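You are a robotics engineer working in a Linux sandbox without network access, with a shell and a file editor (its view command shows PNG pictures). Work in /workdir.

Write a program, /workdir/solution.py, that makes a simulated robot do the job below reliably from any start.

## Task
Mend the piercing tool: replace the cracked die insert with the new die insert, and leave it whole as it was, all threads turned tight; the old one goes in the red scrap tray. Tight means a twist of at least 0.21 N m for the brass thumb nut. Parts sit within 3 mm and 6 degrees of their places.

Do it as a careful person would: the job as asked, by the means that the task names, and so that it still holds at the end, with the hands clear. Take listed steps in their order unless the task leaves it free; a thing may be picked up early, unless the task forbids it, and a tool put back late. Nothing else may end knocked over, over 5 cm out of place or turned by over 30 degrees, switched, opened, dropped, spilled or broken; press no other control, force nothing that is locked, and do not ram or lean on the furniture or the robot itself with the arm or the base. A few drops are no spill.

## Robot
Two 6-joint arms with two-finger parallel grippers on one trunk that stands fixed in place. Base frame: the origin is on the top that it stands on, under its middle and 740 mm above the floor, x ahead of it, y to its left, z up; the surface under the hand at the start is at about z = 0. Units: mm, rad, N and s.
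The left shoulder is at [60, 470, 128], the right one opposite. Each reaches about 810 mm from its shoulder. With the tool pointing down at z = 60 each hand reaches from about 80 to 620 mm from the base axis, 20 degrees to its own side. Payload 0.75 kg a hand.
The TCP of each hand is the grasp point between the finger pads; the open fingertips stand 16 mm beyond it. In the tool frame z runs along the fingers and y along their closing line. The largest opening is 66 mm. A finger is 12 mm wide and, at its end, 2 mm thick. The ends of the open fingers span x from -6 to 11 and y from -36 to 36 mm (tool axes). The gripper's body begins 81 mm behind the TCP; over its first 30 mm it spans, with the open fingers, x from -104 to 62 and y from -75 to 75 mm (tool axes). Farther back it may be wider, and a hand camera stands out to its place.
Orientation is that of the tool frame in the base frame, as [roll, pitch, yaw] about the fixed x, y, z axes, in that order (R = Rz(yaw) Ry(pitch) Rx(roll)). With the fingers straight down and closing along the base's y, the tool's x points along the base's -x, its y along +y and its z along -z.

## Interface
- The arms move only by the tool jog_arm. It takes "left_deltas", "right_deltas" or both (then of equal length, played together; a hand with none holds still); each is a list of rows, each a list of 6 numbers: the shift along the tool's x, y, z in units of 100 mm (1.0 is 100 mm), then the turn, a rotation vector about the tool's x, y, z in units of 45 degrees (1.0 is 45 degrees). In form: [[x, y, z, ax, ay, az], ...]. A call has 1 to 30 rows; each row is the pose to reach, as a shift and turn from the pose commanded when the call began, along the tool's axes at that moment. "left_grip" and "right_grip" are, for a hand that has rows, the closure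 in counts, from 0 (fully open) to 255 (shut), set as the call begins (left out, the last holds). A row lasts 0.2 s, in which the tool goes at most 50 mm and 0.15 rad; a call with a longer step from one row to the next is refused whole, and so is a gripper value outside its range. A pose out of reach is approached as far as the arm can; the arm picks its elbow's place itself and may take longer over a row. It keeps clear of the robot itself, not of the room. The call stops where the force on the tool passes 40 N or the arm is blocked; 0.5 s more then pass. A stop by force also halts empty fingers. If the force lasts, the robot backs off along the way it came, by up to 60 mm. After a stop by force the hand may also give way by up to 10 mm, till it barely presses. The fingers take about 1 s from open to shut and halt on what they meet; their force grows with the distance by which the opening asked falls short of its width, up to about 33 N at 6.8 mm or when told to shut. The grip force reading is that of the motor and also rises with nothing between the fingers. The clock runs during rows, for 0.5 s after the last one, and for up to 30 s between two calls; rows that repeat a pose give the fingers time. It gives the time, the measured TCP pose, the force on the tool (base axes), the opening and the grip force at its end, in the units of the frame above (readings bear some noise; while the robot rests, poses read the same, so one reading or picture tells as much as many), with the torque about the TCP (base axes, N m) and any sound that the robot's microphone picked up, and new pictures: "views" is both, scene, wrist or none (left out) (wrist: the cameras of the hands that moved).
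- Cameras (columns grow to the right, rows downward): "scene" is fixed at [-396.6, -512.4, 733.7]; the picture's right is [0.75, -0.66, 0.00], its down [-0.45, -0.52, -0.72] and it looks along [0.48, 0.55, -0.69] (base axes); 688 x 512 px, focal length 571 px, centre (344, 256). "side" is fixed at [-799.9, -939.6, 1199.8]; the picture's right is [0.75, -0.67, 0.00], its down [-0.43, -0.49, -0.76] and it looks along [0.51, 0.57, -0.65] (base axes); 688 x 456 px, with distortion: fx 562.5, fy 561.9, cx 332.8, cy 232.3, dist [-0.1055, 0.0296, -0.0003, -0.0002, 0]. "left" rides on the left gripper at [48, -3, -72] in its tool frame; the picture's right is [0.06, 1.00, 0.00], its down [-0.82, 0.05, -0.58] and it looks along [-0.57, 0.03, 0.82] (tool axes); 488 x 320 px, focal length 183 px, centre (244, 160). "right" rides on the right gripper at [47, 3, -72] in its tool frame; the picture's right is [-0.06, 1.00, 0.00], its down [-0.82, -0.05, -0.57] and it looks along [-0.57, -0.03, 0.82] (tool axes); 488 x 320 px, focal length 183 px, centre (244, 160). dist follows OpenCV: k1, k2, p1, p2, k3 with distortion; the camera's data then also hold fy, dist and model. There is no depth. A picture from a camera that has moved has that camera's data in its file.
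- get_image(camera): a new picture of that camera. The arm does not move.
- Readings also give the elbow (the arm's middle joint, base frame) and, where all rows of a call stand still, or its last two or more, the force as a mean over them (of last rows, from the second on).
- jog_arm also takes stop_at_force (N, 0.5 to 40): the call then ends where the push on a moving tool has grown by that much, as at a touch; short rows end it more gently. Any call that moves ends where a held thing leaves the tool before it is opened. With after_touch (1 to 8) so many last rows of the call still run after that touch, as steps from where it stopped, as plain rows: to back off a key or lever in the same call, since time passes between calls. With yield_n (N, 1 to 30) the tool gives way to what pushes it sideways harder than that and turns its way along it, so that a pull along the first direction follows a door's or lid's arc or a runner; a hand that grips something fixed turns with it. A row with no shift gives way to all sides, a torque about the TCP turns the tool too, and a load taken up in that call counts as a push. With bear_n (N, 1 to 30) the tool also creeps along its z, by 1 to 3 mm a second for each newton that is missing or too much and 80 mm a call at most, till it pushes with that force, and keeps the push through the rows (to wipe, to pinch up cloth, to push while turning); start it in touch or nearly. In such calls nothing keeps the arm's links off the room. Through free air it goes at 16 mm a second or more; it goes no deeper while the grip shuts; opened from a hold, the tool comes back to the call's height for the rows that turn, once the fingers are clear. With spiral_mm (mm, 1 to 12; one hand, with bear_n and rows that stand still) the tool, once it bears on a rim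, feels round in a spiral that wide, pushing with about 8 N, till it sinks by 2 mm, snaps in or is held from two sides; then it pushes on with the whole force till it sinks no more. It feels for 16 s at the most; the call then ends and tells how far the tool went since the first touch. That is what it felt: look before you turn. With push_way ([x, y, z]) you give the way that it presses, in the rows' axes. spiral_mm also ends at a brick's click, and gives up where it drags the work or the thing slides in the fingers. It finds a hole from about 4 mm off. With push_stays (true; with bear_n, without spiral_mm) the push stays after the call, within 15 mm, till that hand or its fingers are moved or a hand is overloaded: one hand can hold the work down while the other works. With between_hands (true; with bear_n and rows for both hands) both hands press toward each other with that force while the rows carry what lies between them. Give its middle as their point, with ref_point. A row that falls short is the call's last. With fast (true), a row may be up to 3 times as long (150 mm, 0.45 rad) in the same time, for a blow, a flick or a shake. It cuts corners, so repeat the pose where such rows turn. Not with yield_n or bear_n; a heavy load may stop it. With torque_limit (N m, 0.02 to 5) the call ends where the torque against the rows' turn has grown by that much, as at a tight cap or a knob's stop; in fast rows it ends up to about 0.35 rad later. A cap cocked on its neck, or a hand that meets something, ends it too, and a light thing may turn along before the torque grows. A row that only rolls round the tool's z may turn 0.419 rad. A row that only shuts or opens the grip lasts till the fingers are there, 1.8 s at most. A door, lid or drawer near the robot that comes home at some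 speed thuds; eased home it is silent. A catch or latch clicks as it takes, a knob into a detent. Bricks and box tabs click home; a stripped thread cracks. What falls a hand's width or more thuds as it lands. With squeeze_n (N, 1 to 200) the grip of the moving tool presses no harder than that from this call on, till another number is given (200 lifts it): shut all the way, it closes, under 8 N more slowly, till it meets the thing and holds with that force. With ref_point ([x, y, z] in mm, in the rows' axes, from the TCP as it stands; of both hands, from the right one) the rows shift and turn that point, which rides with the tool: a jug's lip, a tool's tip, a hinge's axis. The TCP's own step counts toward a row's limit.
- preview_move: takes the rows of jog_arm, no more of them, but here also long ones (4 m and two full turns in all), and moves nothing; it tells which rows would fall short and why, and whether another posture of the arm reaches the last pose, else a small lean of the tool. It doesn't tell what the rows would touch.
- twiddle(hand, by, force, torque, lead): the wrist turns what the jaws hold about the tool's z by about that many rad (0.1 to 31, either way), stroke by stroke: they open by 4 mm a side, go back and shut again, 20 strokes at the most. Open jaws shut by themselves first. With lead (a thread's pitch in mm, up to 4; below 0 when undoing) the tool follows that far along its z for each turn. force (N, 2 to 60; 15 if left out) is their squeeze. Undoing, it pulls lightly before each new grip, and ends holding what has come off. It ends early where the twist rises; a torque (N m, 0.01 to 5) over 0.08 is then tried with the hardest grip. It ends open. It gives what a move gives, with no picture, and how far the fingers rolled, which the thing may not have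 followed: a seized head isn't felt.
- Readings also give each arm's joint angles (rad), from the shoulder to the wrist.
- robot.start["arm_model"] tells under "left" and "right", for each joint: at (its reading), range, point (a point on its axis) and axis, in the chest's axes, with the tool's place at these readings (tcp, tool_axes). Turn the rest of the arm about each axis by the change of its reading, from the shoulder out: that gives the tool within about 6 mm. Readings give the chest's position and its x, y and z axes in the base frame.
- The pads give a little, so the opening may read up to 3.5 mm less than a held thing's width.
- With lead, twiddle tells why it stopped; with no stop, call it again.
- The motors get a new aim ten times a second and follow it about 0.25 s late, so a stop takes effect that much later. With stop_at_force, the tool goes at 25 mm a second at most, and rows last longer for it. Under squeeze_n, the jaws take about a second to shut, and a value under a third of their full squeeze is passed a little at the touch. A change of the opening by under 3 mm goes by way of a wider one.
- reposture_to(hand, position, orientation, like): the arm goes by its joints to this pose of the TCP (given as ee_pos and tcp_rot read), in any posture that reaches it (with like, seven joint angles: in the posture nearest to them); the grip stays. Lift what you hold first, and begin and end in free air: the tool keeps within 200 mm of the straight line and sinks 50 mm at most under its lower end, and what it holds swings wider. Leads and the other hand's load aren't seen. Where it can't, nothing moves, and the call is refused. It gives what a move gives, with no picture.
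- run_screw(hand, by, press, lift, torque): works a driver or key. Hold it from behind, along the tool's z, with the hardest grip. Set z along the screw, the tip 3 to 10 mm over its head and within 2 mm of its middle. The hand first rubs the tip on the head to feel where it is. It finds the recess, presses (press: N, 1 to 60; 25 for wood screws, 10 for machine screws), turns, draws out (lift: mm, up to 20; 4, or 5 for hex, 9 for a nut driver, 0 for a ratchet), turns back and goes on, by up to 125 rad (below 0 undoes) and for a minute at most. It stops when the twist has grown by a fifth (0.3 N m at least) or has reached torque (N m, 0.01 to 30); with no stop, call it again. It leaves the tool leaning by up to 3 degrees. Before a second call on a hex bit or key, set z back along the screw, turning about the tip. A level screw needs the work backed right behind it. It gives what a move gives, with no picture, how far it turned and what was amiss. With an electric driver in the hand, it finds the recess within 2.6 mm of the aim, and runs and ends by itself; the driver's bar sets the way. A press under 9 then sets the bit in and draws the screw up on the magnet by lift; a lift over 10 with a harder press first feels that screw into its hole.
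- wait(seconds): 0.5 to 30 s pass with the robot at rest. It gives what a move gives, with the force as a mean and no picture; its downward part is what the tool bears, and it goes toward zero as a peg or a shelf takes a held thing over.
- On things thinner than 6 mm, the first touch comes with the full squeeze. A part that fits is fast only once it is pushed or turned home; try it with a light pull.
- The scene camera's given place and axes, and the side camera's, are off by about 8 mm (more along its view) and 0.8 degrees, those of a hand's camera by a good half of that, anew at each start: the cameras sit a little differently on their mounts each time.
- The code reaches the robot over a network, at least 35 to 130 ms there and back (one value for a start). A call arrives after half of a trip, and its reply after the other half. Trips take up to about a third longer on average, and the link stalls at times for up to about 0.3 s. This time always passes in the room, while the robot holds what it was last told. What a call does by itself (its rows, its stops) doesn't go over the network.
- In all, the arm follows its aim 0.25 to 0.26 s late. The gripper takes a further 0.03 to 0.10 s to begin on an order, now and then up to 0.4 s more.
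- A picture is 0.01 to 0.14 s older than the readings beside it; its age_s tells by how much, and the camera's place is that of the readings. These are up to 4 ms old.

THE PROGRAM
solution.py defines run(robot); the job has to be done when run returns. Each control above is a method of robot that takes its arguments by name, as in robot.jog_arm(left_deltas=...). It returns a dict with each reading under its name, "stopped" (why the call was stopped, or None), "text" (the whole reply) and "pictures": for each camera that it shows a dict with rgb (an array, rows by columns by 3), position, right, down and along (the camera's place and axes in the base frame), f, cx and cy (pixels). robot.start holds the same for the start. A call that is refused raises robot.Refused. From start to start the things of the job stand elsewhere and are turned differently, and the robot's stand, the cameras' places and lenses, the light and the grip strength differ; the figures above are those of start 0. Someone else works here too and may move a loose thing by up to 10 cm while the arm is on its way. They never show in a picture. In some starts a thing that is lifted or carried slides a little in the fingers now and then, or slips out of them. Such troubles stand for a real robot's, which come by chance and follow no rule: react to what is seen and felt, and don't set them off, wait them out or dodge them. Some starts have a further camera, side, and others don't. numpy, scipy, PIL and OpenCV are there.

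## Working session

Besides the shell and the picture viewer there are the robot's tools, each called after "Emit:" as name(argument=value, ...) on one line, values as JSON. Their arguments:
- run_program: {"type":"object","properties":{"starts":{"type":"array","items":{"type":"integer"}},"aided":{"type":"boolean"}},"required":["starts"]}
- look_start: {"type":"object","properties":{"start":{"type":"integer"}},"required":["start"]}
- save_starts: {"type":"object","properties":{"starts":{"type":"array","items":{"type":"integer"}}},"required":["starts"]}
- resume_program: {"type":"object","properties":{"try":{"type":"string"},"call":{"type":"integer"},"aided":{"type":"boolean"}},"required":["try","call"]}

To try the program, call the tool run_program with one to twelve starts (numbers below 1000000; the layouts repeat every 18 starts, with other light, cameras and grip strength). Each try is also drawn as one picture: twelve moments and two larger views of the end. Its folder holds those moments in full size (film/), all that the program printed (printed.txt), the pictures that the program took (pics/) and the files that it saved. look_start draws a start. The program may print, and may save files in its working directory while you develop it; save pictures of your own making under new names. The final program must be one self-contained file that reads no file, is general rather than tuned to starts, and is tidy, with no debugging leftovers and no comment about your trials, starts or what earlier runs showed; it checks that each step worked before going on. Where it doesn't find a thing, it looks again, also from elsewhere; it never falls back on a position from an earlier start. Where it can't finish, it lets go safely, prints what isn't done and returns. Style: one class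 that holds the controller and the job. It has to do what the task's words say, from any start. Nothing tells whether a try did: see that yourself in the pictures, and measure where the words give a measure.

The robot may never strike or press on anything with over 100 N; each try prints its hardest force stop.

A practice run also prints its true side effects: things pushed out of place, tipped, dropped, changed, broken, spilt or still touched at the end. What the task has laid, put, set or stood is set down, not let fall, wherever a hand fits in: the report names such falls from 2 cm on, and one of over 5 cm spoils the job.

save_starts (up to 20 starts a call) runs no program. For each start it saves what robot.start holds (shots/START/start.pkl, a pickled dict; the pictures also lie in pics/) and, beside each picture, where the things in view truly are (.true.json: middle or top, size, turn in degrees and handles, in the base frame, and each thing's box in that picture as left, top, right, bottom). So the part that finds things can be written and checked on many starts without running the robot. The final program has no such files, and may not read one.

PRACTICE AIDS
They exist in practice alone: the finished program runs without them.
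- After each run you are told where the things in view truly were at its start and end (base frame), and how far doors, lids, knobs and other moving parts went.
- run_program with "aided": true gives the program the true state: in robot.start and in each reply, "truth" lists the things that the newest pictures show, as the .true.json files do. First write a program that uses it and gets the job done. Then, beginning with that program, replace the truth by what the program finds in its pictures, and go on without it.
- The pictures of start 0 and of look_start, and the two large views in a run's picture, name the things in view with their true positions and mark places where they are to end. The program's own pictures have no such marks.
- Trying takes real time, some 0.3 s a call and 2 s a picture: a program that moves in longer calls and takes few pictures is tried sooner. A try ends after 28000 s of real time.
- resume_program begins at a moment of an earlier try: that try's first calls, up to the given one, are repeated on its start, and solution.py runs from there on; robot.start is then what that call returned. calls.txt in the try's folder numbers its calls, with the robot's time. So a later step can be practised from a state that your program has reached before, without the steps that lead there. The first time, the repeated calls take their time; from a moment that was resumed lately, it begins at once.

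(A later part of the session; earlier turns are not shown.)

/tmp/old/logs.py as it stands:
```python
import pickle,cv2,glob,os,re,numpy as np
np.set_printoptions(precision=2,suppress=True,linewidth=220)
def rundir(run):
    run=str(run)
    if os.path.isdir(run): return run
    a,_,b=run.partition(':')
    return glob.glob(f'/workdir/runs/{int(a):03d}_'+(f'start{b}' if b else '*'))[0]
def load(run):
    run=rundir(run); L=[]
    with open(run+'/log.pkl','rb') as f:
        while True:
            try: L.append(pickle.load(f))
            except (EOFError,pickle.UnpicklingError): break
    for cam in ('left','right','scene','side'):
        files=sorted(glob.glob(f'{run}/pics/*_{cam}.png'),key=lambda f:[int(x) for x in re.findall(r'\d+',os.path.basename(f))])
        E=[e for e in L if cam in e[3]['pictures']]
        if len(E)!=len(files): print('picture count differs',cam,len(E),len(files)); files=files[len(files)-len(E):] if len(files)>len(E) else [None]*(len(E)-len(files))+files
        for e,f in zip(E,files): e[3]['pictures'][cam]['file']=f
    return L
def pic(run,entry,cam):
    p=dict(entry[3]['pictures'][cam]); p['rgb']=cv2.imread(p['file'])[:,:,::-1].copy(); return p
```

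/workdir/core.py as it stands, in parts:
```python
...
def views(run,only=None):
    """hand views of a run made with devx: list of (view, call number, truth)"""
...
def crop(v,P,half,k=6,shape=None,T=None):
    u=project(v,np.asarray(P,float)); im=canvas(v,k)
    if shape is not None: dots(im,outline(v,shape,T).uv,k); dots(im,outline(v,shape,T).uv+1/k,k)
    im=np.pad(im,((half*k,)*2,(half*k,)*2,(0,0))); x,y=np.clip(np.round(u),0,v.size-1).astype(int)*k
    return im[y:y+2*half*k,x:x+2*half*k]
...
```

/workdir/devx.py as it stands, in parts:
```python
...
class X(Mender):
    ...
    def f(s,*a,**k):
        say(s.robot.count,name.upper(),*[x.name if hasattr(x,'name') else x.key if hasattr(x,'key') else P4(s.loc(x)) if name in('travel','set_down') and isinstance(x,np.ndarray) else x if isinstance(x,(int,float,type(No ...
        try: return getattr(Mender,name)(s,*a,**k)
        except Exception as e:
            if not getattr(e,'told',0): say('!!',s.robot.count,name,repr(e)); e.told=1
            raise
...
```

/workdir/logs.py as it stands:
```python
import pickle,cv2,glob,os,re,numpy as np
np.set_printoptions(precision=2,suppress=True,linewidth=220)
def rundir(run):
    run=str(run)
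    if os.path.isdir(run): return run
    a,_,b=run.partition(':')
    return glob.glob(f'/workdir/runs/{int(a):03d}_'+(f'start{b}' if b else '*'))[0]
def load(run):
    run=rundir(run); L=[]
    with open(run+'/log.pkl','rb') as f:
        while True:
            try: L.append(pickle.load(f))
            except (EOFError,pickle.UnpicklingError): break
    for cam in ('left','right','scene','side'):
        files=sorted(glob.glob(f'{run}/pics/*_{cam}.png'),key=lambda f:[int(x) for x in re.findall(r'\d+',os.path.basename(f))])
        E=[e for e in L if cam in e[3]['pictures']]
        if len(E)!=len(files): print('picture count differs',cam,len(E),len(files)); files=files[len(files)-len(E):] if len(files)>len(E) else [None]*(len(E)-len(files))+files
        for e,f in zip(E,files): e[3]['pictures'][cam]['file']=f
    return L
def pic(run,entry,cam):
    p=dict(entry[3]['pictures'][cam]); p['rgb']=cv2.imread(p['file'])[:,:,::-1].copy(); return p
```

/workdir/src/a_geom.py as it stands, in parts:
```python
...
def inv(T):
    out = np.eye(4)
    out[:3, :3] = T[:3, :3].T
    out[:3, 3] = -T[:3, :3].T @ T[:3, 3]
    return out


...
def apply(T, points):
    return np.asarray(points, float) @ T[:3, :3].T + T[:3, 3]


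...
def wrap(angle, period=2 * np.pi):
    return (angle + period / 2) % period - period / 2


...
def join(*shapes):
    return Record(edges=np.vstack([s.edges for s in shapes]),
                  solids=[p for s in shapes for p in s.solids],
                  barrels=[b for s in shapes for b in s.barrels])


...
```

```bash
cd /workdir && python3 - <<'EOF'
from core import *
V={v.n:v for v in views('30:217',[325,347,368])}
ims=[]
for n,name in((325,'cracked die insert'),(347,'new die insert'),(368,'new die insert')):
    v=V[n]; ims.append(crop(v,apply(inv(v.T)@v.things[name][0],(0,0,12)),66,3))
cv2.imwrite('/tmp/a.png',np.hstack(ims))
EOF
```

```text
(no output)
```

View /tmp/a.png

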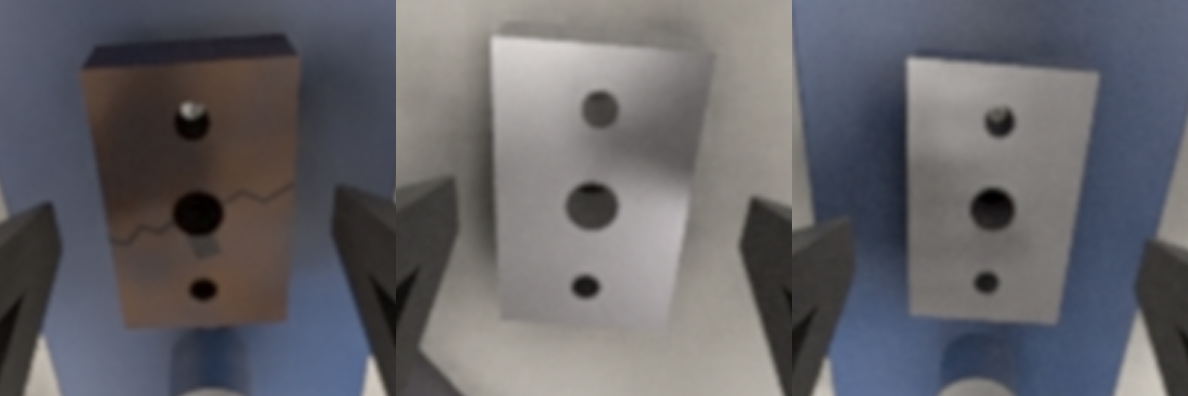

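```bash
cd /workdir && cat src/*.py > solution.py && python3 -m py_compile solution.py && grep -n "truth\|open(\|pickle" solution.py; wc solution.py
```

```text
 1663 10717 85540 solution.py
```

Emit:
run_program(starts=[300,301,302,303,304,305,306,307,308,309,310,311])

```text
start 300: the program ran to its end; ended at 1436 s after 698 calls; force stops 0; side effects: none; picture: runs/031_start300/film.png
truly, at the start (base frame, mm): new die insert middle [-1.0, -207.0, 9.0], turned -2.0 degrees; stripper plate middle [130.0, 0.0, 53.0], turned -90.0 degrees; piercing punch middle [130.0, 0.0, 68.0], turned -90.0 degrees; spacer bush middle [130.0, -55.0, 36.0], turned -90.0 degrees; brass thumb nut middle [130.0, 55.0, 67.0], turned -90.0 degrees; brass thumb nut middle [130.0, -55.0, 67.0], turned -90.0 degrees; cracked die insert middle [130.0, 0.0, 34.0], turned -90.0 degrees; scrap tray top [130.0, 260.0, 4.0], turned -90.0 degrees; leaflet middle [360.0, -47.0, 133.0], turned -98.0 degrees; red scrap tray middle [130.0, 260.0, 15.0], turned -90.0 degrees
truly, at the end (base frame, mm): new die insert middle [130.0, 0.0, 34.0], turned -90.0 degrees; stripper plate middle [130.0, 0.0, 53.0], turned -90.0 degrees; piercing punch middle [129.0, 0.0, 68.0], turned -90.0 degrees; spacer bush middle [130.0, -55.0, 36.0], turned -90.0 degrees; brass thumb nut middle [130.0, 55.0, 67.0], turned -107.0 degrees; brass thumb nut middle [130.0, -55.0, 67.0], turned -101.0 degrees; cracked die insert middle [130.0, 240.0, 13.0], turned -90.0 degrees; scrap tray top [130.0, 260.0, 4.0], turned -90.0 degrees; red scrap tray middle [130.0, 260.0, 15.0], turned -90.0 degrees; leaflet middle [360.0, -47.0, 133.0], turned -98.0 degrees

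start 301: the program ran to its end; ended at 1351 s after 664 calls; force stops 0; side effects: none; picture: runs/031_start301/film.png
truly, at the start (base frame, mm): new die insert middle [109.0, -228.0, 9.0], turned 47.0 degrees; stripper plate middle [180.0, -50.0, 53.0], turned -90.0 degrees; piercing punch middle [180.0, -50.0, 68.0], turned -90.0 degrees; spacer bush middle [180.0, 5.0, 36.0], turned -90.0 degrees; spacer bush middle [180.0, -105.0, 36.0], turned -90.0 degrees; brass thumb nut middle [180.0, 5.0, 67.0], turned -90.0 degrees; brass thumb nut middle [180.0, -105.0, 67.0], turned -90.0 degrees; cracked die insert middle [180.0, -50.0, 34.0], turned -90.0 degrees; scrap tray top [180.0, 210.0, 4.0], turned -90.0 degrees; leaflet middle [433.0, 7.0, 133.0], turned -87.0 degrees; red scrap tray middle [180.0, 210.0, 15.0], turned -90.0 degrees
truly, at the end (base frame, mm): new die insert middle [180.0, -50.0, 34.0], turned 90.0 degrees; stripper plate middle [180.0, -50.0, 53.0], turned -90.0 degrees; piercing punch middle [180.0, -49.0, 68.0], turned -90.0 degrees; spacer bush middle [180.0, 5.0, 36.0], turned -90.0 degrees; spacer bush middle [180.0, -105.0, 36.0], turned -90.0 degrees; brass thumb nut middle [180.0, 5.0, 67.0], turned -105.0 degrees; brass thumb nut middle [180.0, -105.0, 67.0], turned -97.0 degrees; cracked die insert middle [180.0, 229.0, 13.0], turned -45.0 degrees; scrap tray top [180.0, 210.0, 4.0], turned -90.0 degrees; red scrap tray middle [180.0, 210.0, 15.0], turned -90.0 degrees; leaflet middle [433.0, 7.0, 133.0], turned -87.0 degrees

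start 302: the program ran to its end; ended at 1311 s after 680 calls; force stops 0; side effects: none; picture: runs/031_start302/film.png
truly, at the start (base frame, mm): new die insert middle [41.0, -150.0, 9.0], turned -122.0 degrees; stripper plate middle [180.0, 0.0, 53.0], turned -90.0 degrees; piercing punch middle [180.0, 0.0, 68.0], turned -90.0 degrees; spacer bush middle [180.0, -55.0, 36.0], turned -90.0 degrees; brass thumb nut middle [180.0, 55.0, 67.0], turned -90.0 degrees; brass thumb nut middle [180.0, -55.0, 67.0], turned -90.0 degrees; cracked die insert middle [180.0, 0.0, 34.0], turned -90.0 degrees; scrap tray top [180.0, 260.0, 4.0], turned -90.0 degrees; leaflet middle [428.0, -112.0, 133.0], turned -77.0 degrees; red scrap tray middle [180.0, 260.0, 15.0], turned -90.0 degrees
truly, at the end (base frame, mm): new die insert middle [180.0, 0.0, 34.0], turned -90.0 degrees; stripper plate middle [180.0, -1.0, 53.0], turned -90.0 degrees; piercing punch middle [179.0, 0.0, 68.0], turned -90.0 degrees; spacer bush middle [180.0, -55.0, 36.0], turned -90.0 degrees; brass thumb nut middle [180.0, 55.0, 67.0], turned -114.0 degrees; brass thumb nut middle [180.0, -55.0, 67.0], turned -113.0 degrees; cracked die insert middle [181.0, 279.0, 13.0], turned -45.0 degrees; scrap tray top [181.0, 258.0, 4.0], turned -90.0 degrees; red scrap tray middle [181.0, 258.0, 15.0], turned -90.0 degrees; leaflet middle [428.0, -112.0, 133.0], turned -77.0 degrees

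start 303: the program ran to its end; ended at 1658 s after 913 calls; force stops 0; side effects: none; picture: runs/031_start303/film.png
truly, at the start (base frame, mm): new die insert middle [261.0, 173.0, 9.0], turned 104.0 degrees; stripper plate middle [120.0, 50.0, 53.0], turned 90.0 degrees; piercing punch middle [120.0, 50.0, 68.0], turned 90.0 degrees; spacer bush middle [120.0, 105.0, 36.0], turned 90.0 degrees; brass thumb nut middle [120.0, -5.0, 67.0], turned 90.0 degrees; brass thumb nut middle [120.0, 105.0, 67.0], turned 90.0 degrees; cracked die insert middle [120.0, 50.0, 34.0], turned 90.0 degrees; scrap tray top [120.0, -210.0, 4.0], turned 90.0 degrees; red scrap tray middle [120.0, -210.0, 15.0], turned 90.0 degrees
truly, at the end (base frame, mm): new die insert middle [120.0, 50.0, 34.0], turned 90.0 degrees; stripper plate middle [120.0, 51.0, 53.0], turned 90.0 degrees; piercing punch middle [120.0, 51.0, 68.0], turned 90.0 degrees; spacer bush middle [120.0, 105.0, 36.0], turned 90.0 degrees; brass thumb nut middle [120.0, -5.0, 67.0], turned 21.0 degrees; brass thumb nut middle [120.0, 105.0, 67.0], turned 73.0 degrees; cracked die insert middle [120.0, -189.0, 13.0], turned 90.0 degrees; scrap tray top [120.0, -210.0, 4.0], turned 90.0 degrees; red scrap tray middle [120.0, -210.0, 15.0], turned 90.0 degrees

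start 304: the program ran to its end; ended at 1364 s after 693 calls; force stops 0; side effects: none; picture: runs/031_start304/film.png
truly, at the start (base frame, mm): new die insert middle [426.0, 193.0, 9.0], turned -88.0 degrees; stripper plate middle [370.0, 0.0, 53.0], turned 90.0 degrees; piercing punch middle [370.0, 0.0, 68.0], turned 90.0 degrees; spacer bush middle [370.0, -55.0, 36.0], turned 90.0 degrees; spacer bush middle [370.0, 55.0, 36.0], turned 90.0 degrees; brass thumb nut middle [370.0, -55.0, 67.0], turned 90.0 degrees; brass thumb nut middle [370.0, 55.0, 67.0], turned 90.0 degrees; cracked die insert middle [370.0, 0.0, 34.0], turned 90.0 degrees; scrap tray top [370.0, -260.0, 4.0], turned 90.0 degrees; leaflet middle [184.0, -66.0, 133.0], turned 92.0 degrees; red scrap tray middle [370.0, -260.0, 15.0], turned 90.0 degrees
truly, at the end (base frame, mm): new die insert middle [370.0, 0.0, 34.0], turned -90.0 degrees; stripper plate middle [370.0, 0.0, 53.0], turned 90.0 degrees; piercing punch middle [370.0, 0.0, 68.0], turned 91.0 degrees; spacer bush middle [370.0, -55.0, 36.0], turned 90.0 degrees; spacer bush middle [370.0, 55.0, 36.0], turned 90.0 degrees; brass thumb nut middle [370.0, -55.0, 67.0], turned 71.0 degrees; brass thumb nut middle [370.0, 55.0, 67.0], turned 95.0 degrees; cracked die insert middle [371.0, -239.0, 13.0], turned 45.0 degrees; scrap tray top [371.0, -260.0, 4.0], turned 90.0 degrees; red scrap tray middle [371.0, -260.0, 15.0], turned 90.0 degrees; leaflet middle [184.0, -66.0, 133.0], turned 92.0 degrees
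Trying again: the second thumb nut isn't where it was.

start 305: the program ran to its end; ended at 1429 s after 685 calls; force stops 0; side effects: none; picture: runs/031_start305/film.png
truly, at the start (base frame, mm): new die insert middle [50.0, -152.0, 9.0], turned -175.0 degrees; stripper plate middle [180.0, -50.0, 53.0], turned -90.0 degrees; piercing punch middle [180.0, -50.0, 68.0], turned -90.0 degrees; brass thumb nut middle [180.0, 5.0, 67.0], turned -90.0 degrees; brass thumb nut middle [180.0, -105.0, 67.0], turned -90.0 degrees; cracked die insert middle [180.0, -50.0, 34.0], turned -90.0 degrees; scrap tray top [180.0, 210.0, 4.0], turned -90.0 degrees; leaflet middle [454.0, -92.0, 133.0], turned -80.0 degrees; red scrap tray middle [180.0, 210.0, 15.0], turned -90.0 degrees
truly, at the end (base frame, mm): new die insert middle [180.0, -50.0, 34.0], turned -90.0 degrees; stripper plate middle [180.0, -50.0, 53.0], turned -90.0 degrees; piercing punch middle [181.0, -50.0, 68.0], turned -90.0 degrees; brass thumb nut middle [180.0, 5.0, 67.0], turned -121.0 degrees; brass thumb nut middle [180.0, -105.0, 67.0], turned -74.0 degrees; cracked die insert middle [181.0, 229.0, 13.0], turned -45.0 degrees; scrap tray top [180.0, 210.0, 4.0], turned -90.0 degrees; red scrap tray middle [180.0, 210.0, 15.0], turned -90.0 degrees; leaflet middle [454.0, -92.0, 133.0], turned -80.0 degrees

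start 306: the program ran to its end; ended at 1420 s after 701 calls; force stops 0; side effects: none; picture: runs/031_start306/film.png
truly, at the start (base frame, mm): new die insert middle [9.0, -334.0, 9.0], turned -44.0 degrees; stripper plate middle [130.0, 0.0, 53.0], turned -90.0 degrees; piercing punch middle [130.0, 0.0, 68.0], turned -90.0 degrees; spacer bush middle [130.0, 55.0, 36.0], turned -90.0 degrees; spacer bush middle [130.0, -55.0, 36.0], turned -90.0 degrees; brass thumb nut middle [130.0, 55.0, 67.0], turned -90.0 degrees; brass thumb nut middle [130.0, -55.0, 67.0], turned -90.0 degrees; cracked die insert middle [130.0, 0.0, 34.0], turned -90.0 degrees; scrap tray top [130.0, 260.0, 4.0], turned -90.0 degrees; leaflet middle [428.0, 74.0, 133.0], turned -107.0 degrees; red scrap tray middle [130.0, 260.0, 15.0], turned -90.0 degrees
truly, at the end (base frame, mm): new die insert middle [130.0, 0.0, 34.0], turned 90.0 degrees; stripper plate middle [130.0, 0.0, 53.0], turned -90.0 degrees; piercing punch middle [130.0, 0.0, 68.0], turned -90.0 degrees; spacer bush middle [130.0, 55.0, 36.0], turned -90.0 degrees; spacer bush middle [130.0, -55.0, 36.0], turned -90.0 degrees; brass thumb nut middle [130.0, 55.0, 67.0], turned -101.0 degrees; brass thumb nut middle [130.0, -55.0, 67.0], turned -85.0 degrees; cracked die insert middle [130.0, 240.0, 13.0], turned -90.0 degrees; scrap tray top [130.0, 260.0, 4.0], turned -90.0 degrees; red scrap tray middle [130.0, 260.0, 15.0], turned -90.0 degrees; leaflet middle [428.0, 74.0, 133.0], turned -107.0 degrees

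start 307: the program ran to its end; ended at 2318 s after 1126 calls; force stops 0; side effects: none; picture: runs/031_start307/film.png
truly, at the start (base frame, mm): new die insert middle [217.0, 155.0, 9.0], turned -34.0 degrees; stripper plate middle [120.0, 50.0, 53.0], turned 90.0 degrees; piercing punch middle [120.0, 50.0, 68.0], turned 90.0 degrees; spacer bush middle [120.0, -5.0, 36.0], turned 90.0 degrees; spacer bush middle [120.0, 105.0, 36.0], turned 90.0 degrees; brass thumb nut middle [120.0, -5.0, 67.0], turned 90.0 degrees; brass thumb nut middle [120.0, 105.0, 67.0], turned 90.0 degrees; cracked die insert middle [120.0, 50.0, 34.0], turned 90.0 degrees; scrap tray top [120.0, -210.0, 4.0], turned 90.0 degrees; red scrap tray middle [120.0, -210.0, 15.0], turned 90.0 degrees
truly, at the end (base frame, mm): new die insert middle [120.0, 50.0, 34.0], turned -90.0 degrees; stripper plate middle [120.0, 50.0, 53.0], turned 90.0 degrees; piercing punch middle [120.0, 50.0, 68.0], turned 90.0 degrees; spacer bush middle [120.0, -5.0, 36.0], turned 90.0 degrees; spacer bush middle [120.0, 105.0, 36.0], turned 90.0 degrees; brass thumb nut middle [120.0, -5.0, 67.0], turned -27.0 degrees; brass thumb nut middle [120.0, 105.0, 67.0], turned 92.0 degrees; cracked die insert middle [121.0, -179.0, 13.0], turned 90.0 degrees; scrap tray top [120.0, -209.0, 4.0], turned 90.0 degrees; red scrap tray middle [120.0, -209.0, 15.0], turned 90.0 degrees
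Trying again: the stripper plate slipped out of the fingers.
Trying again: the hand doesn't get down to the stripper plate.
Trying again: the first thumb nut isn't where it was.
Trying again: the first thumb nut doesn't go into its place.

start 308: the program ran to its end; ended at 1413 s after 658 calls; force stops 0; side effects: none; picture: runs/031_start308/film.png
truly, at the start (base frame, mm): new die insert middle [96.0, -181.0, 9.0], turned 156.0 degrees; stripper plate middle [180.0, -50.0, 53.0], turned -90.0 degrees; piercing punch middle [180.0, -50.0, 68.0], turned -90.0 degrees; spacer bush middle [180.0, 5.0, 36.0], turned -90.0 degrees; spacer bush middle [180.0, -105.0, 36.0], turned -90.0 degrees; brass thumb nut middle [180.0, 5.0, 67.0], turned -90.0 degrees; brass thumb nut middle [180.0, -105.0, 67.0], turned -90.0 degrees; cracked die insert middle [180.0, -50.0, 34.0], turned -90.0 degrees; scrap tray top [180.0, 210.0, 4.0], turned -90.0 degrees; leaflet middle [436.0, -137.0, 133.0], turned -106.0 degrees; red scrap tray middle [180.0, 210.0, 15.0], turned -90.0 degrees
truly, at the end (base frame, mm): new die insert middle [180.0, -50.0, 34.0], turned -90.0 degrees; stripper plate middle [180.0, -49.0, 53.0], turned -90.0 degrees; piercing punch middle [180.0, -50.0, 68.0], turned -90.0 degrees; spacer bush middle [180.0, 5.0, 36.0], turned -90.0 degrees; spacer bush middle [180.0, -105.0, 36.0], turned -90.0 degrees; brass thumb nut middle [180.0, 5.0, 67.0], turned 75.0 degrees; brass thumb nut middle [180.0, -105.0, 67.0], turned -92.0 degrees; cracked die insert middle [180.0, 229.0, 13.0], turned -45.0 degrees; scrap tray top [180.0, 209.0, 4.0], turned -90.0 degrees; leaflet middle [436.0, -137.0, 133.0], turned -106.0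 degrees; red scrap tray middle [180.0, 209.0, 15.0], turned -90.0 degrees

start 309: the program ran to its end; ended at 1374 s after 680 calls; force stops 0; side effects: none; picture: runs/031_start309/film.png
truly, at the start (base frame, mm): new die insert middle [23.0, -293.0, 9.0], turned 58.0 degrees; stripper plate middle [130.0, 0.0, 53.0], turned -90.0 degrees; piercing punch middle [130.0, 0.0, 68.0], turned -90.0 degrees; spacer bush middle [130.0, 55.0, 36.0], turned -90.0 degrees; spacer bush middle [130.0, -55.0, 36.0], turned -90.0 degrees; brass thumb nut middle [130.0, 55.0, 67.0], turned -90.0 degrees; brass thumb nut middle [130.0, -55.0, 67.0], turned -90.0 degrees; cracked die insert middle [130.0, 0.0, 34.0], turned -90.0 degrees; scrap tray top [130.0, 260.0, 4.0], turned -90.0 degrees; leaflet middle [394.0, 80.0, 133.0], turned -88.0 degrees; red scrap tray middle [130.0, 260.0, 15.0], turned -90.0 degrees
truly, at the end (base frame, mm): new die insert middle [130.0, 0.0, 34.0], turned 90.0 degrees; stripper plate middle [130.0, -1.0, 53.0], turned -90.0 degrees; piercing punch middle [129.0, -1.0, 68.0], turned -90.0 degrees; spacer bush middle [130.0, 55.0, 36.0], turned -90.0 degrees; spacer bush middle [130.0, -55.0, 36.0], turned -90.0 degrees; brass thumb nut middle [130.0, 55.0, 67.0], turned -110.0 degrees; brass thumb nut middle [130.0, -55.0, 67.0], turned -105.0 degrees; cracked die insert middle [132.0, 237.0, 13.0], turned -90.0 degrees; scrap tray top [130.0, 259.0, 4.0], turned -90.0 degrees; red scrap tray middle [130.0, 259.0, 15.0], turned -90.0 degrees; leaflet middle [394.0, 80.0, 133.0], turned -88.0 degrees

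start 310: the program ran to its end; ended at 2215 s after 877 calls; force stops 0; side effects: none; picture: runs/031_start310/film.png
truly, at the start (base frame, mm): new die insert middle [116.0, -321.0, 9.0], turned -167.0 degrees; stripper plate middle [130.0, 0.0, 53.0], turned -90.0 degrees; piercing punch middle [130.0, 0.0, 68.0], turned -90.0 degrees; spacer bush middle [130.0, -55.0, 36.0], turned -90.0 degrees; brass thumb nut middle [130.0, 55.0, 67.0], turned -90.0 degrees; brass thumb nut middle [130.0, -55.0, 67.0], turned -90.0 degrees; cracked die insert middle [130.0, 0.0, 34.0], turned -90.0 degrees; scrap tray top [130.0, 260.0, 4.0], turned -90.0 degrees; leaflet middle [424.0, -119.0, 133.0], turned -76.0 degrees; red scrap tray middle [130.0, 260.0, 15.0], turned -90.0 degrees
truly, at the end (base frame, mm): new die insert middle [130.0, 0.0, 34.0], turned 90.0 degrees; stripper plate middle [130.0, 0.0, 53.0], turned -90.0 degrees; piercing punch middle [130.0, 1.0, 68.0], turned -90.0 degrees; spacer bush middle [130.0, -55.0, 36.0], turned -90.0 degrees; brass thumb nut middle [130.0, 55.0, 67.0], turned -136.0 degrees; brass thumb nut middle [130.0, -55.0, 67.0], turned -87.0 degrees; cracked die insert middle [132.0, 239.0, 13.0], turned -90.0 degrees; scrap tray top [130.0, 260.0, 4.0], turned -90.0 degrees; leaflet middle [425.0, -119.0, 133.0], turned -76.0 degrees; red scrap tray middle [130.0, 260.0, 15.0], turned -90.0 degrees
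Trying again: the second thumb nut slipped out of the fingers.
Trying again: the second thumb nut slipped out of the fingers.

start 311: the program ran to its end; ended at 1361 s after 676 calls; force stops 0; side effects: none; picture: runs/031_start311/film.png
truly, at the start (base frame, mm): new die insert middle [40.0, -213.0, 9.0], turned -140.0 degrees; stripper plate middle [180.0, -50.0, 53.0], turned -90.0 degrees; piercing punch middle [180.0, -50.0, 68.0], turned -90.0 degrees; spacer bush middle [180.0, 5.0, 36.0], turned -90.0 degrees; spacer bush middle [180.0, -105.0, 36.0], turned -90.0 degrees; brass thumb nut middle [180.0, 5.0, 67.0], turned -90.0 degrees; brass thumb nut middle [180.0, -105.0, 67.0], turned -90.0 degrees; cracked die insert middle [180.0, -50.0, 34.0], turned -90.0 degrees; scrap tray top [180.0, 210.0, 4.0], turned -90.0 degrees; leaflet middle [440.0, -84.0, 133.0], turned -85.0 degrees; red scrap tray middle [180.0, 210.0, 15.0], turned -90.0 degrees
truly, at the end (base frame, mm): new die insert middle [180.0, -50.0, 34.0], turned -90.0 degrees; stripper plate middle [181.0, -50.0, 53.0], turned -90.0 degrees; piercing punch middle [180.0, -50.0, 68.0], turned -91.0 degrees; spacer bush middle [180.0, 5.0, 36.0], turned -90.0 degrees; spacer bush middle [180.0, -105.0, 36.0], turned -90.0 degrees; brass thumb nut middle [180.0, 5.0, 67.0], turned -129.0 degrees; brass thumb nut middle [180.0, -105.0, 67.0], turned -116.0 degrees; cracked die insert middle [181.0, 190.0, 13.0], turned -90.0 degrees; scrap tray top [180.0, 210.0, 4.0], turned -90.0 degrees; red scrap tray middle [180.0, 210.0, 15.0], turned -90.0 degrees; leaflet middle [440.0, -84.0, 133.0], turned -85.0 degrees
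Trying again: the stripper plate isn't where it was.
```

```bash
cd /workdir; ls runs/031_start308; sed -n 505,525p runs/031_start308/calls.txt | cut -c1-260; cat > t60.py <<'EOF'
from core import *
def raw(d):
    L=[]
    with open(d+'/log.pkl','rb') as f:
        while True:
            try: L.append(pickle.load(f))
            except Exception: break
    return L
if __name__=='__main__':
  for d in sorted(glob.glob('runs/02[569]_*')+glob.glob('runs/030_*')):
    t=open(d+'/dev.txt').read(); o=d[5:]
    for m in re.finditer(r'\d+ SCREW (\w+) thumb nut 1 cpu(.*?)(?=\n\d+ BRING|\Z)',t,re.S):
        g=re.findall(r'nut (\S+) -> (\S+) TRUE \[(\S+), (\S+), (\S+)\] yaw (\S+)',m[2]); tw=re.findall(r'twist (\S+)',m[2])
        if not g: continue
        o+=' | %s n%d '%(m[1][0],len(g))+'z '+''.join(str(int(float(x[4]))-67) for x in g)+' y0 %s'%g[0][5]+' last rise %s yaw %s'%(g[-1][1],g[-1][5])+' tw '+tw[-1]
    L=raw(d); f=lambda r:[x['yaw'] for x in r.get('truth',[]) if x['name']=='brass thumb nut']
    a=f(L[0][3]); b=next(f(e[3]) for e in L[::-1] if len(f(e[3]))==2)
    print(o,'| end',wrap(np.array(b)-a[0],360))
EOF
python3 t60.py
```

```text
calls.txt
film
film.png
pics
printed.txt
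solution.py
505 1095.6 s jog_arm
506 1097.5 s jog_arm
507 1100.5 s jog_arm
508 1106.5 s jog_arm
509 1109.8 s jog_arm
510 1109.9 s get_image
511 1112.5 s jog_arm
512 1112.7 s get_image
513 1115.2 s jog_arm
514 1117.0 s jog_arm
515 1118.7 s jog_arm
516 1120.2 s jog_arm
517 1123.2 s jog_arm
518 1123.4 s get_image
519 1129.4 s jog_arm
520 1129.6 s get_image
521 1131.9 s jog_arm
522 1132.0 s get_image
523 1134.3 s jog_arm
524 1134.5 s get_image
525 1136.4 s jog_arm
025_start61 | f n11 z 77654321110 y0 -97.0 last rise -0.32 yaw -54.0 tw 0.40 | s n10 z 7765432100 y0 -70.0 last rise 0.45 yaw -52.0 tw 0.53 | end [ -3. -26.]
025_start62 | f n10 z 7765432100 y0 -67.0 last rise -0.50 yaw -47.0 tw 0.42 | s n10 z 7765432100 y0 -70.0 last rise 0.64 yaw -38.0 tw 0.41 | end [0. 3.]
025_start64 | f n11 z 77654321110 y0 -96.0 last rise -0.08 yaw -58.0 tw 0.44 | s n10 z 7765432110 y0 -154.0 last rise 0.45 yaw -134.0 tw 0.44 | end [-100.  -44.]
025_start65 | f n10 z 7765432100 y0 -100.0 last rise 0.67 yaw -78.0 tw 0.41 | s n11 z 77654321110 y0 -82.0 last rise 0.08 yaw -29.0 tw 0.41 | end [-26. -30.]
025_start66 | f n10 z 7765432110 y0 -68.0 last rise -0.20 yaw -46.0 tw 0.43 | s n10 z 7765432100 y0 -66.0 last rise 0.42 yaw -40.0 tw 0.46 | end [  4. -15.]
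025_start67 | f n10 z 7765432100 y0 -100.0 last rise 0.38 yaw -86.0 tw 0.44 | s n11 z 77654321110 y0 -122.0 last rise 0.04 yaw -70.0 tw 0.46 | end [-70. -30.]
025_start68 | f n10 z 7765432100 y0 -131.0 last rise 0.45 yaw -121.0 tw 0.47 | s n10 z 7765432100 y0 -82.0 last rise 0.33 yaw -62.0 tw 0.42 | end [-11. -75.]
025_start69 | f n11 z 77654322110 y0 99.0 last rise 0.25 yaw 135.0 tw 0.46 | s n11 z 77654321110 y0 110.0 last rise 0.18 yaw 169.0 tw 0.44 | end [-72.   0.]
025_start72 | end [96. 27.]
025_start73 | f n12 z 776543221110 y0 -11.0 last rise -0.72 yaw 70.0 tw 0.41 | s n10 z 7765432110 y0 102.0 last rise 0.57 yaw 125.0 tw 0.42 | end [-120.  -23.]
025_start75 | f n11 z 77654321110 y0 -69.0 last rise 0.21 yaw -26.0 tw 0.41 | s n11 z 77654321110 y0 -72.0 last rise 0.22 yaw -30.0 tw 0.40 | end [-5.  0.]
025_start76 | f n11 z 77654321110 y0 112.0 last rise -0.24 yaw 173.0 tw 0.43 | s n10 z 7765432100 y0 -87.0 last rise 0.41 yaw -55.0 tw 0.41 | end [-18. 167.]
026_start100 | f n11 z 77654321110 y0 -72.0 last rise 0.10 yaw -17.0 tw 0.44 | s n11 z 77654321110 y0 110.0 last rise 0.28 yaw 153.0 tw 0.43 | end [-178.   -5.]
026_start103 | f n11 z 77654321110 y0 -56.0 last rise 0.21 yaw -17.0 tw 0.45 | s n11 z 77654321110 y0 -69.0 last rise 0.07 yaw -24.0 tw 0.45 | end [-16.  16.]
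026_start105 | f n11 z 77654321110 y0 -15.0 last rise 0.23 yaw 28.0 tw 0.41 | s n12 z 776543211110 y0 116.0 last rise 0.19 yaw -166.0 tw 0.43 | end [-126.    6.]
026_start106 | f n10 z 7765432100 y0 85.0 last rise 0.47 yaw 108.0 tw 0.44 | s n11 z 77654321110 y0 98.0 last rise 0.22 yaw 153.0 tw 0.44 | end [-24. -28.]
026_start90 | end [-15.  15.]
026_start91 | f n11 z 77654321110 y0 -37.0 last rise -0.08 yaw 7.0 tw 0.42 | s n11 z 77654321110 y0 67.0 last rise 0.28 yaw 126.0 tw 0.43 | end [-145.  -44.]
026_start92 | f n10 z 7765432100 y0 -73.0 last rise 0.46 yaw -57.0 tw 0.44 | s n11 z 77654321110 y0 65.0 last rise 0.28 yaw 129.0 tw 0.42 | end [119.  -3.]
026_start94 | f n11 z 77654321110 y0 -68.0 last rise -0.32 yaw -25.0 tw 0.46 | s n11 z 77654321110 y0 92.0 last rise 0.30 yaw 129.0 tw 0.46 | end [161. -16.]
026_start96 | f n11 z 77654321110 y0 -67.0 last rise -0.45 yaw -20.0 tw 0.51 | s n10 z 7765432100 y0 -70.0 last rise 0.42 yaw -48.0 tw 0.46 | end [-1.  2.]
026_start97 | f n10 z 7765432100 y0 -70.0 last rise 0.57 yaw -56.0 tw 0.45 | s n11 z 77654321110 y0 -70.0 last rise -0.00 yaw -20.0 tw 0.40 | end [-1.  1.]
026_start98 | f n12 z 776543221110 y0 -107.0 last rise -0.29 yaw -27.0 tw 0.40 | s n11 z 77654321110 y0 -109.0 last rise 0.28 yaw -54.0 tw 0.42 | end [-37. -31.]
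026_start99 | f n11 z 77654321110 y0 -110.0 last rise 0.29 yaw -44.0 tw 0.46 | s n11 z 77654321110 y0 180.0 last rise -0.32 yaw -135.0 tw 0.46 | end [-111.  -42.]
029_start206 | f n10 z 7765432110 y0 -109.0 last rise 0.37 yaw -83.0 tw 0.44 | s n11 z 77654321110 y0 -90.0 last rise 0.12 yaw -31.0 tw 0.43 | end [-19. -52.]
029_start21 | f n11 z 77654321110 y0 -67.0 last rise 0.32 yaw -11.0 tw 0.44 | s n11 z 77654321110 y0 -71.0 last rise -0.05 yaw -29.0 tw 0.43 | end [-1.  1.]
029_start214 | f n11 z 77654321110 y0 85.0 last rise -0.15 yaw 129.0 tw 0.40 | s n10 z 7765432100 y0 142.0 last rise 0.60 yaw 165.0 tw 0.41 | end [-40.  31.]
029_start215 | f n11 z 77654321110 y0 -142.0 last rise 0.16 yaw -82.0 tw 0.41 | s n11 z 77654321110 y0 158.0 last rise -0.03 yaw -159.0 tw 0.41 | end [-149.  -71.]
029_start217 | f n10 z 7765432110 y0 -112.0 last rise 0.60 yaw -85.0 tw 0.42 | s n11 z 77654321110 y0 111.0 last rise 0.42 yaw 154.0 tw 0.45 | end [122.   0.]
029_start220 | f n11 z 77654321110 y0 -68.0 last rise 0.03 yaw -6.0 tw 0.40 | s n11 z 77654321110 y0 -83.0 last rise 0.28 yaw -31.0 tw 0.41 | end [-12. -15.]
029_start221 | f n11 z 77654321110 y0 -75.0 last rise 0.14 yaw -15.0 tw 0.45 | s n10 z 7765432100 y0 -69.0 last rise 0.19 yaw -35.0 tw 0.43 | end [  0. -12.]
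029_start227 | f n11 z 77654321110 y0 -127.0 last rise -0.25 yaw -80.0 tw 0.42 | s n10 z 7765432100 y0 -111.0 last rise 0.59 yaw -96.0 tw 0.42 | end [-41. -56.]
029_start231 | f n11 z 77654321110 y0 -17.0 last rise -0.11 yaw 24.0 tw 0.46 | s n11 z 77654321110 y0 96.0 last rise 0.20 yaw 144.0 tw 0.42 | end [-142.  -13.]
029_start232 | f n9 z 776543210 y0 106.0 last rise 1.64 yaw -120.0 tw 0.46 | s n11 z 77654321110 y0 97.0 last rise 0.33 yaw 154.0 tw 0.44 | end [-31. -31.]
029_start238 | end [0. 0.]
029_start90 | f n11 z 77654321110 y0 -109.0 last rise 0.38 yaw -62.0 tw 0.40 | s n11 z 77654321110 y0 -70.0 last rise 0.23 yaw -28.0 tw 0.50 | end [ -1. -36.]
030_start217 | f n11 z 77654321110 y0 -37.0 last rise 0.37 yaw 15.0 tw 0.42 | s n12 z 776543221110 y0 99.0 last rise -0.19 yaw 171.0 tw 0.44 | end [-165.  -13.]
030_start220 | f n10 z 7765432110 y0 -21.0 last rise 0.99 yaw 3.0 tw 0.42 | s n11 z 77654321110 y0 -67.0 last rise -0.11 yaw -8.0 tw 0.42 | end [ 3. 33.]
030_start238 | f n10 z 7765432100 y0 -71.0 last rise 0.31 yaw -54.0 tw 0.42 | s n11 z 77654321110 y0 -22.0 last rise 0.42 yaw 38.0 tw 0.43 | end [ 45. -16.]
030_start90 | f n11 z 77654321110 y0 -68.0 last rise -0.24 yaw -27.0 tw 0.47 | s n11 z 77654321110 y0 -85.0 last rise 0.13 yaw -34.0 tw 0.44 | end [-15.   3.]
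```

```bash
cd /workdir && cat > t61.py <<'EOF'
from t60 import *
rows=[]
for d in sorted(glob.glob('runs/02[69]_*')+glob.glob('runs/030_*')):
    t=open(d+'/dev.txt').read(); L=raw(d)
    last=next(e[3]['truth'] for e in L[::-1] if sum(x['name']=='brass thumb nut' for x in e[3].get('truth',[]))==2)
    for m in re.finditer(r'\d+ SCREW (\w+) thumb nut 1 cpu(.*?)(?=\n\d+ BRING|\Z)',t,re.S):
        g=re.findall(r'nut (\S+) -> (\S+) TRUE \[(\S+), (\S+), (\S+)\] yaw (\S+)',m[2])
        if not g or 'TIGHTEN' not in m[2]: continue
        a,b=m[2].split('TIGHTEN',1)
        free=[float(x) for r,x in re.findall(r'roll (\S+) .*twist (\S+)',a) if float(r)>0]
        tt=np.array([(float(y),float(x)) for r,y,x in re.findall(r'roll (\S+) .*\| (\S+)\) twist (\S+)',b) if 0<float(r)<.04])
        e=min((x for x in last if x['name']=='brass thumb nut'),key=lambda x:abs(x['centre'][1]-float(g[0][3])))
        print(d[-8:],m[1][0],'turn %3.0f'%wrap(e['yaw']-float(g[0][5]),360),'free %.2f±%.2f snug %.2f'%(np.mean(free[:-1]),np.std(free[:-1]),free[-1]),'n%d'%len(tt),' '.join('%d'%(100*x) for x in tt[-9:,1]))
EOF
python3 t61.py
```

```text
start100 f turn -23 free 0.04±0.05 snug -0.16 n6 8 33 37 40 40 44
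start100 s turn -18 free 0.07±0.03 snug -0.11 n3 24 38 43
start103 f turn -18 free 0.05±0.05 snug -0.18 n2 14 45
start103 s turn -37 free 0.06±0.02 snug -0.20 n5 10 38 38 40 45
start105 f turn -21 free 0.05±0.03 snug -0.25 n5 15 33 35 38 41
start105 s turn -20 free 0.07±0.08 snug -0.14 n4 15 36 39 43
start106 f turn -19 free 0.04±0.03 snug -0.10 n3 22 38 44
start106 s turn -36 free 0.07±0.04 snug -0.25 n4 7 35 39 44
_start91 f turn -18 free 0.06±0.04 snug -0.28 n3 2 28 42
_start91 s turn -21 free 0.04±0.06 snug -0.31 n4 -2 34 39 43
_start92 f turn -20 free 0.04±0.03 snug -0.17 n7 11 26 30 28 30 38 44
_start92 s turn -36 free 0.04±0.03 snug -0.17 n3 21 35 42
_start94 f turn -38 free 0.06±0.03 snug -0.21 n24 1 5 -9 7 16 28 34 40 46
_start94 s turn -21 free 0.04±0.04 snug -0.21 n25 14 20 17 20 21 34 33 37 46
_start96 f turn -21 free 0.06±0.04 snug -0.21 n6 8 25 28 34 32 51
_start96 s turn -21 free 0.03±0.03 snug -0.24 n6 -2 28 28 39 34 46
_start97 f turn -19 free 0.04±0.04 snug -0.16 n5 13 33 31 37 45
_start97 s turn -21 free 0.04±0.03 snug -0.05 n2 26 40
_start98 f turn -14 free 0.05±0.05 snug -0.21 n6 9 28 27 31 37 40
_start98 s turn -18 free 0.03±0.03 snug -0.22 n6 9 32 31 34 37 42
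_start99 f turn -22 free 0.05±0.04 snug -0.15 n6 21 37 35 38 39 46
_start99 s turn -21 free 0.05±0.04 snug -0.24 n19 1 3 7 16 25 28 35 33 46
start206 f turn -33 free 0.03±0.02 snug -0.08 n4 10 28 35 44
start206 s turn -19 free 0.04±0.03 snug -0.19 n6 21 28 32 33 39 43
_start21 f turn -22 free 0.05±0.05 snug -0.33 n6 3 33 39 39 40 44
_start21 s turn -20 free 0.06±0.03 snug -0.21 n2 14 43
start214 f turn -35 free 0.07±0.03 snug -0.17 n19 13 14 6 11 14 26 27 36 40
start214 s turn -21 free 0.04±0.03 snug -0.25 n9 8 31 30 32 32 36 37 35 41
start215 f turn -19 free 0.01±0.03 snug -0.23 n7 10 21 23 26 37 33 41
start215 s turn -37 free 0.05±0.02 snug -0.26 n4 10 32 38 41
start217 f turn -36 free 0.03±0.02 snug -0.21 n8 14 30 31 30 32 35 36 42
start217 s turn -21 free 0.07±0.03 snug -0.15 n4 13 39 34 45
start220 f turn -37 free 0.06±0.02 snug -0.11 n8 12 30 32 31 38 38 40 40
start220 s turn -19 free 0.04±0.03 snug -0.19 n6 10 32 32 35 39 41
start221 f turn -27 free 0.04±0.05 snug -0.25 n7 23 27 39 31 37 39 45
start221 s turn -21 free 0.03±0.04 snug -0.22 n6 9 32 34 38 39 43
start227 f turn -19 free 0.03±0.04 snug -0.20 n5 8 27 26 38 42
start227 s turn -20 free 0.04±0.05 snug -0.26 n3 13 39 42
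start231 f turn -35 free 0.09±0.03 snug -0.25 n3 10 36 46
start231 s turn -19 free 0.07±0.04 snug -0.35 n3 13 28 42
start232 f turn -47 free 0.04±0.02 snug -0.55 n6 -14 15 17 31 35 46
start232 s turn -38 free 0.06±0.03 snug -0.22 n25 8 7 0 13 19 26 34 35 44
_start90 f turn -17 free 0.03±0.07 snug -0.21 n5 7 22 24 35 40
_start90 s turn -21 free 0.04±0.03 snug -0.27 n4 -3 32 37 50
start217 f turn -38 free 0.05±0.03 snug -0.17 n5 10 26 30 36 42
start217 s turn -22 free 0.07±0.04 snug -0.25 n7 16 34 38 38 36 34 44
start220 f turn -36 free 0.05±0.03 snug -0.06 n6 20 27 28 34 40 42
start220 s turn -20 free 0.05±0.05 snug -0.20 n4 9 31 37 42
start238 f turn -35 free 0.07±0.03 snug -0.23 n7 9 26 24 34 38 40 42
start238 s turn -23 free 0.06±0.03 snug 0.04 n8 24 23 28 33 34 38 39 43
_start90 f turn -19 free 0.08±0.04 snug -0.30 n3 2 30 47
_start90 s turn -20 free 0.03±0.04 snug -0.25 n4 14 30 31 44
```

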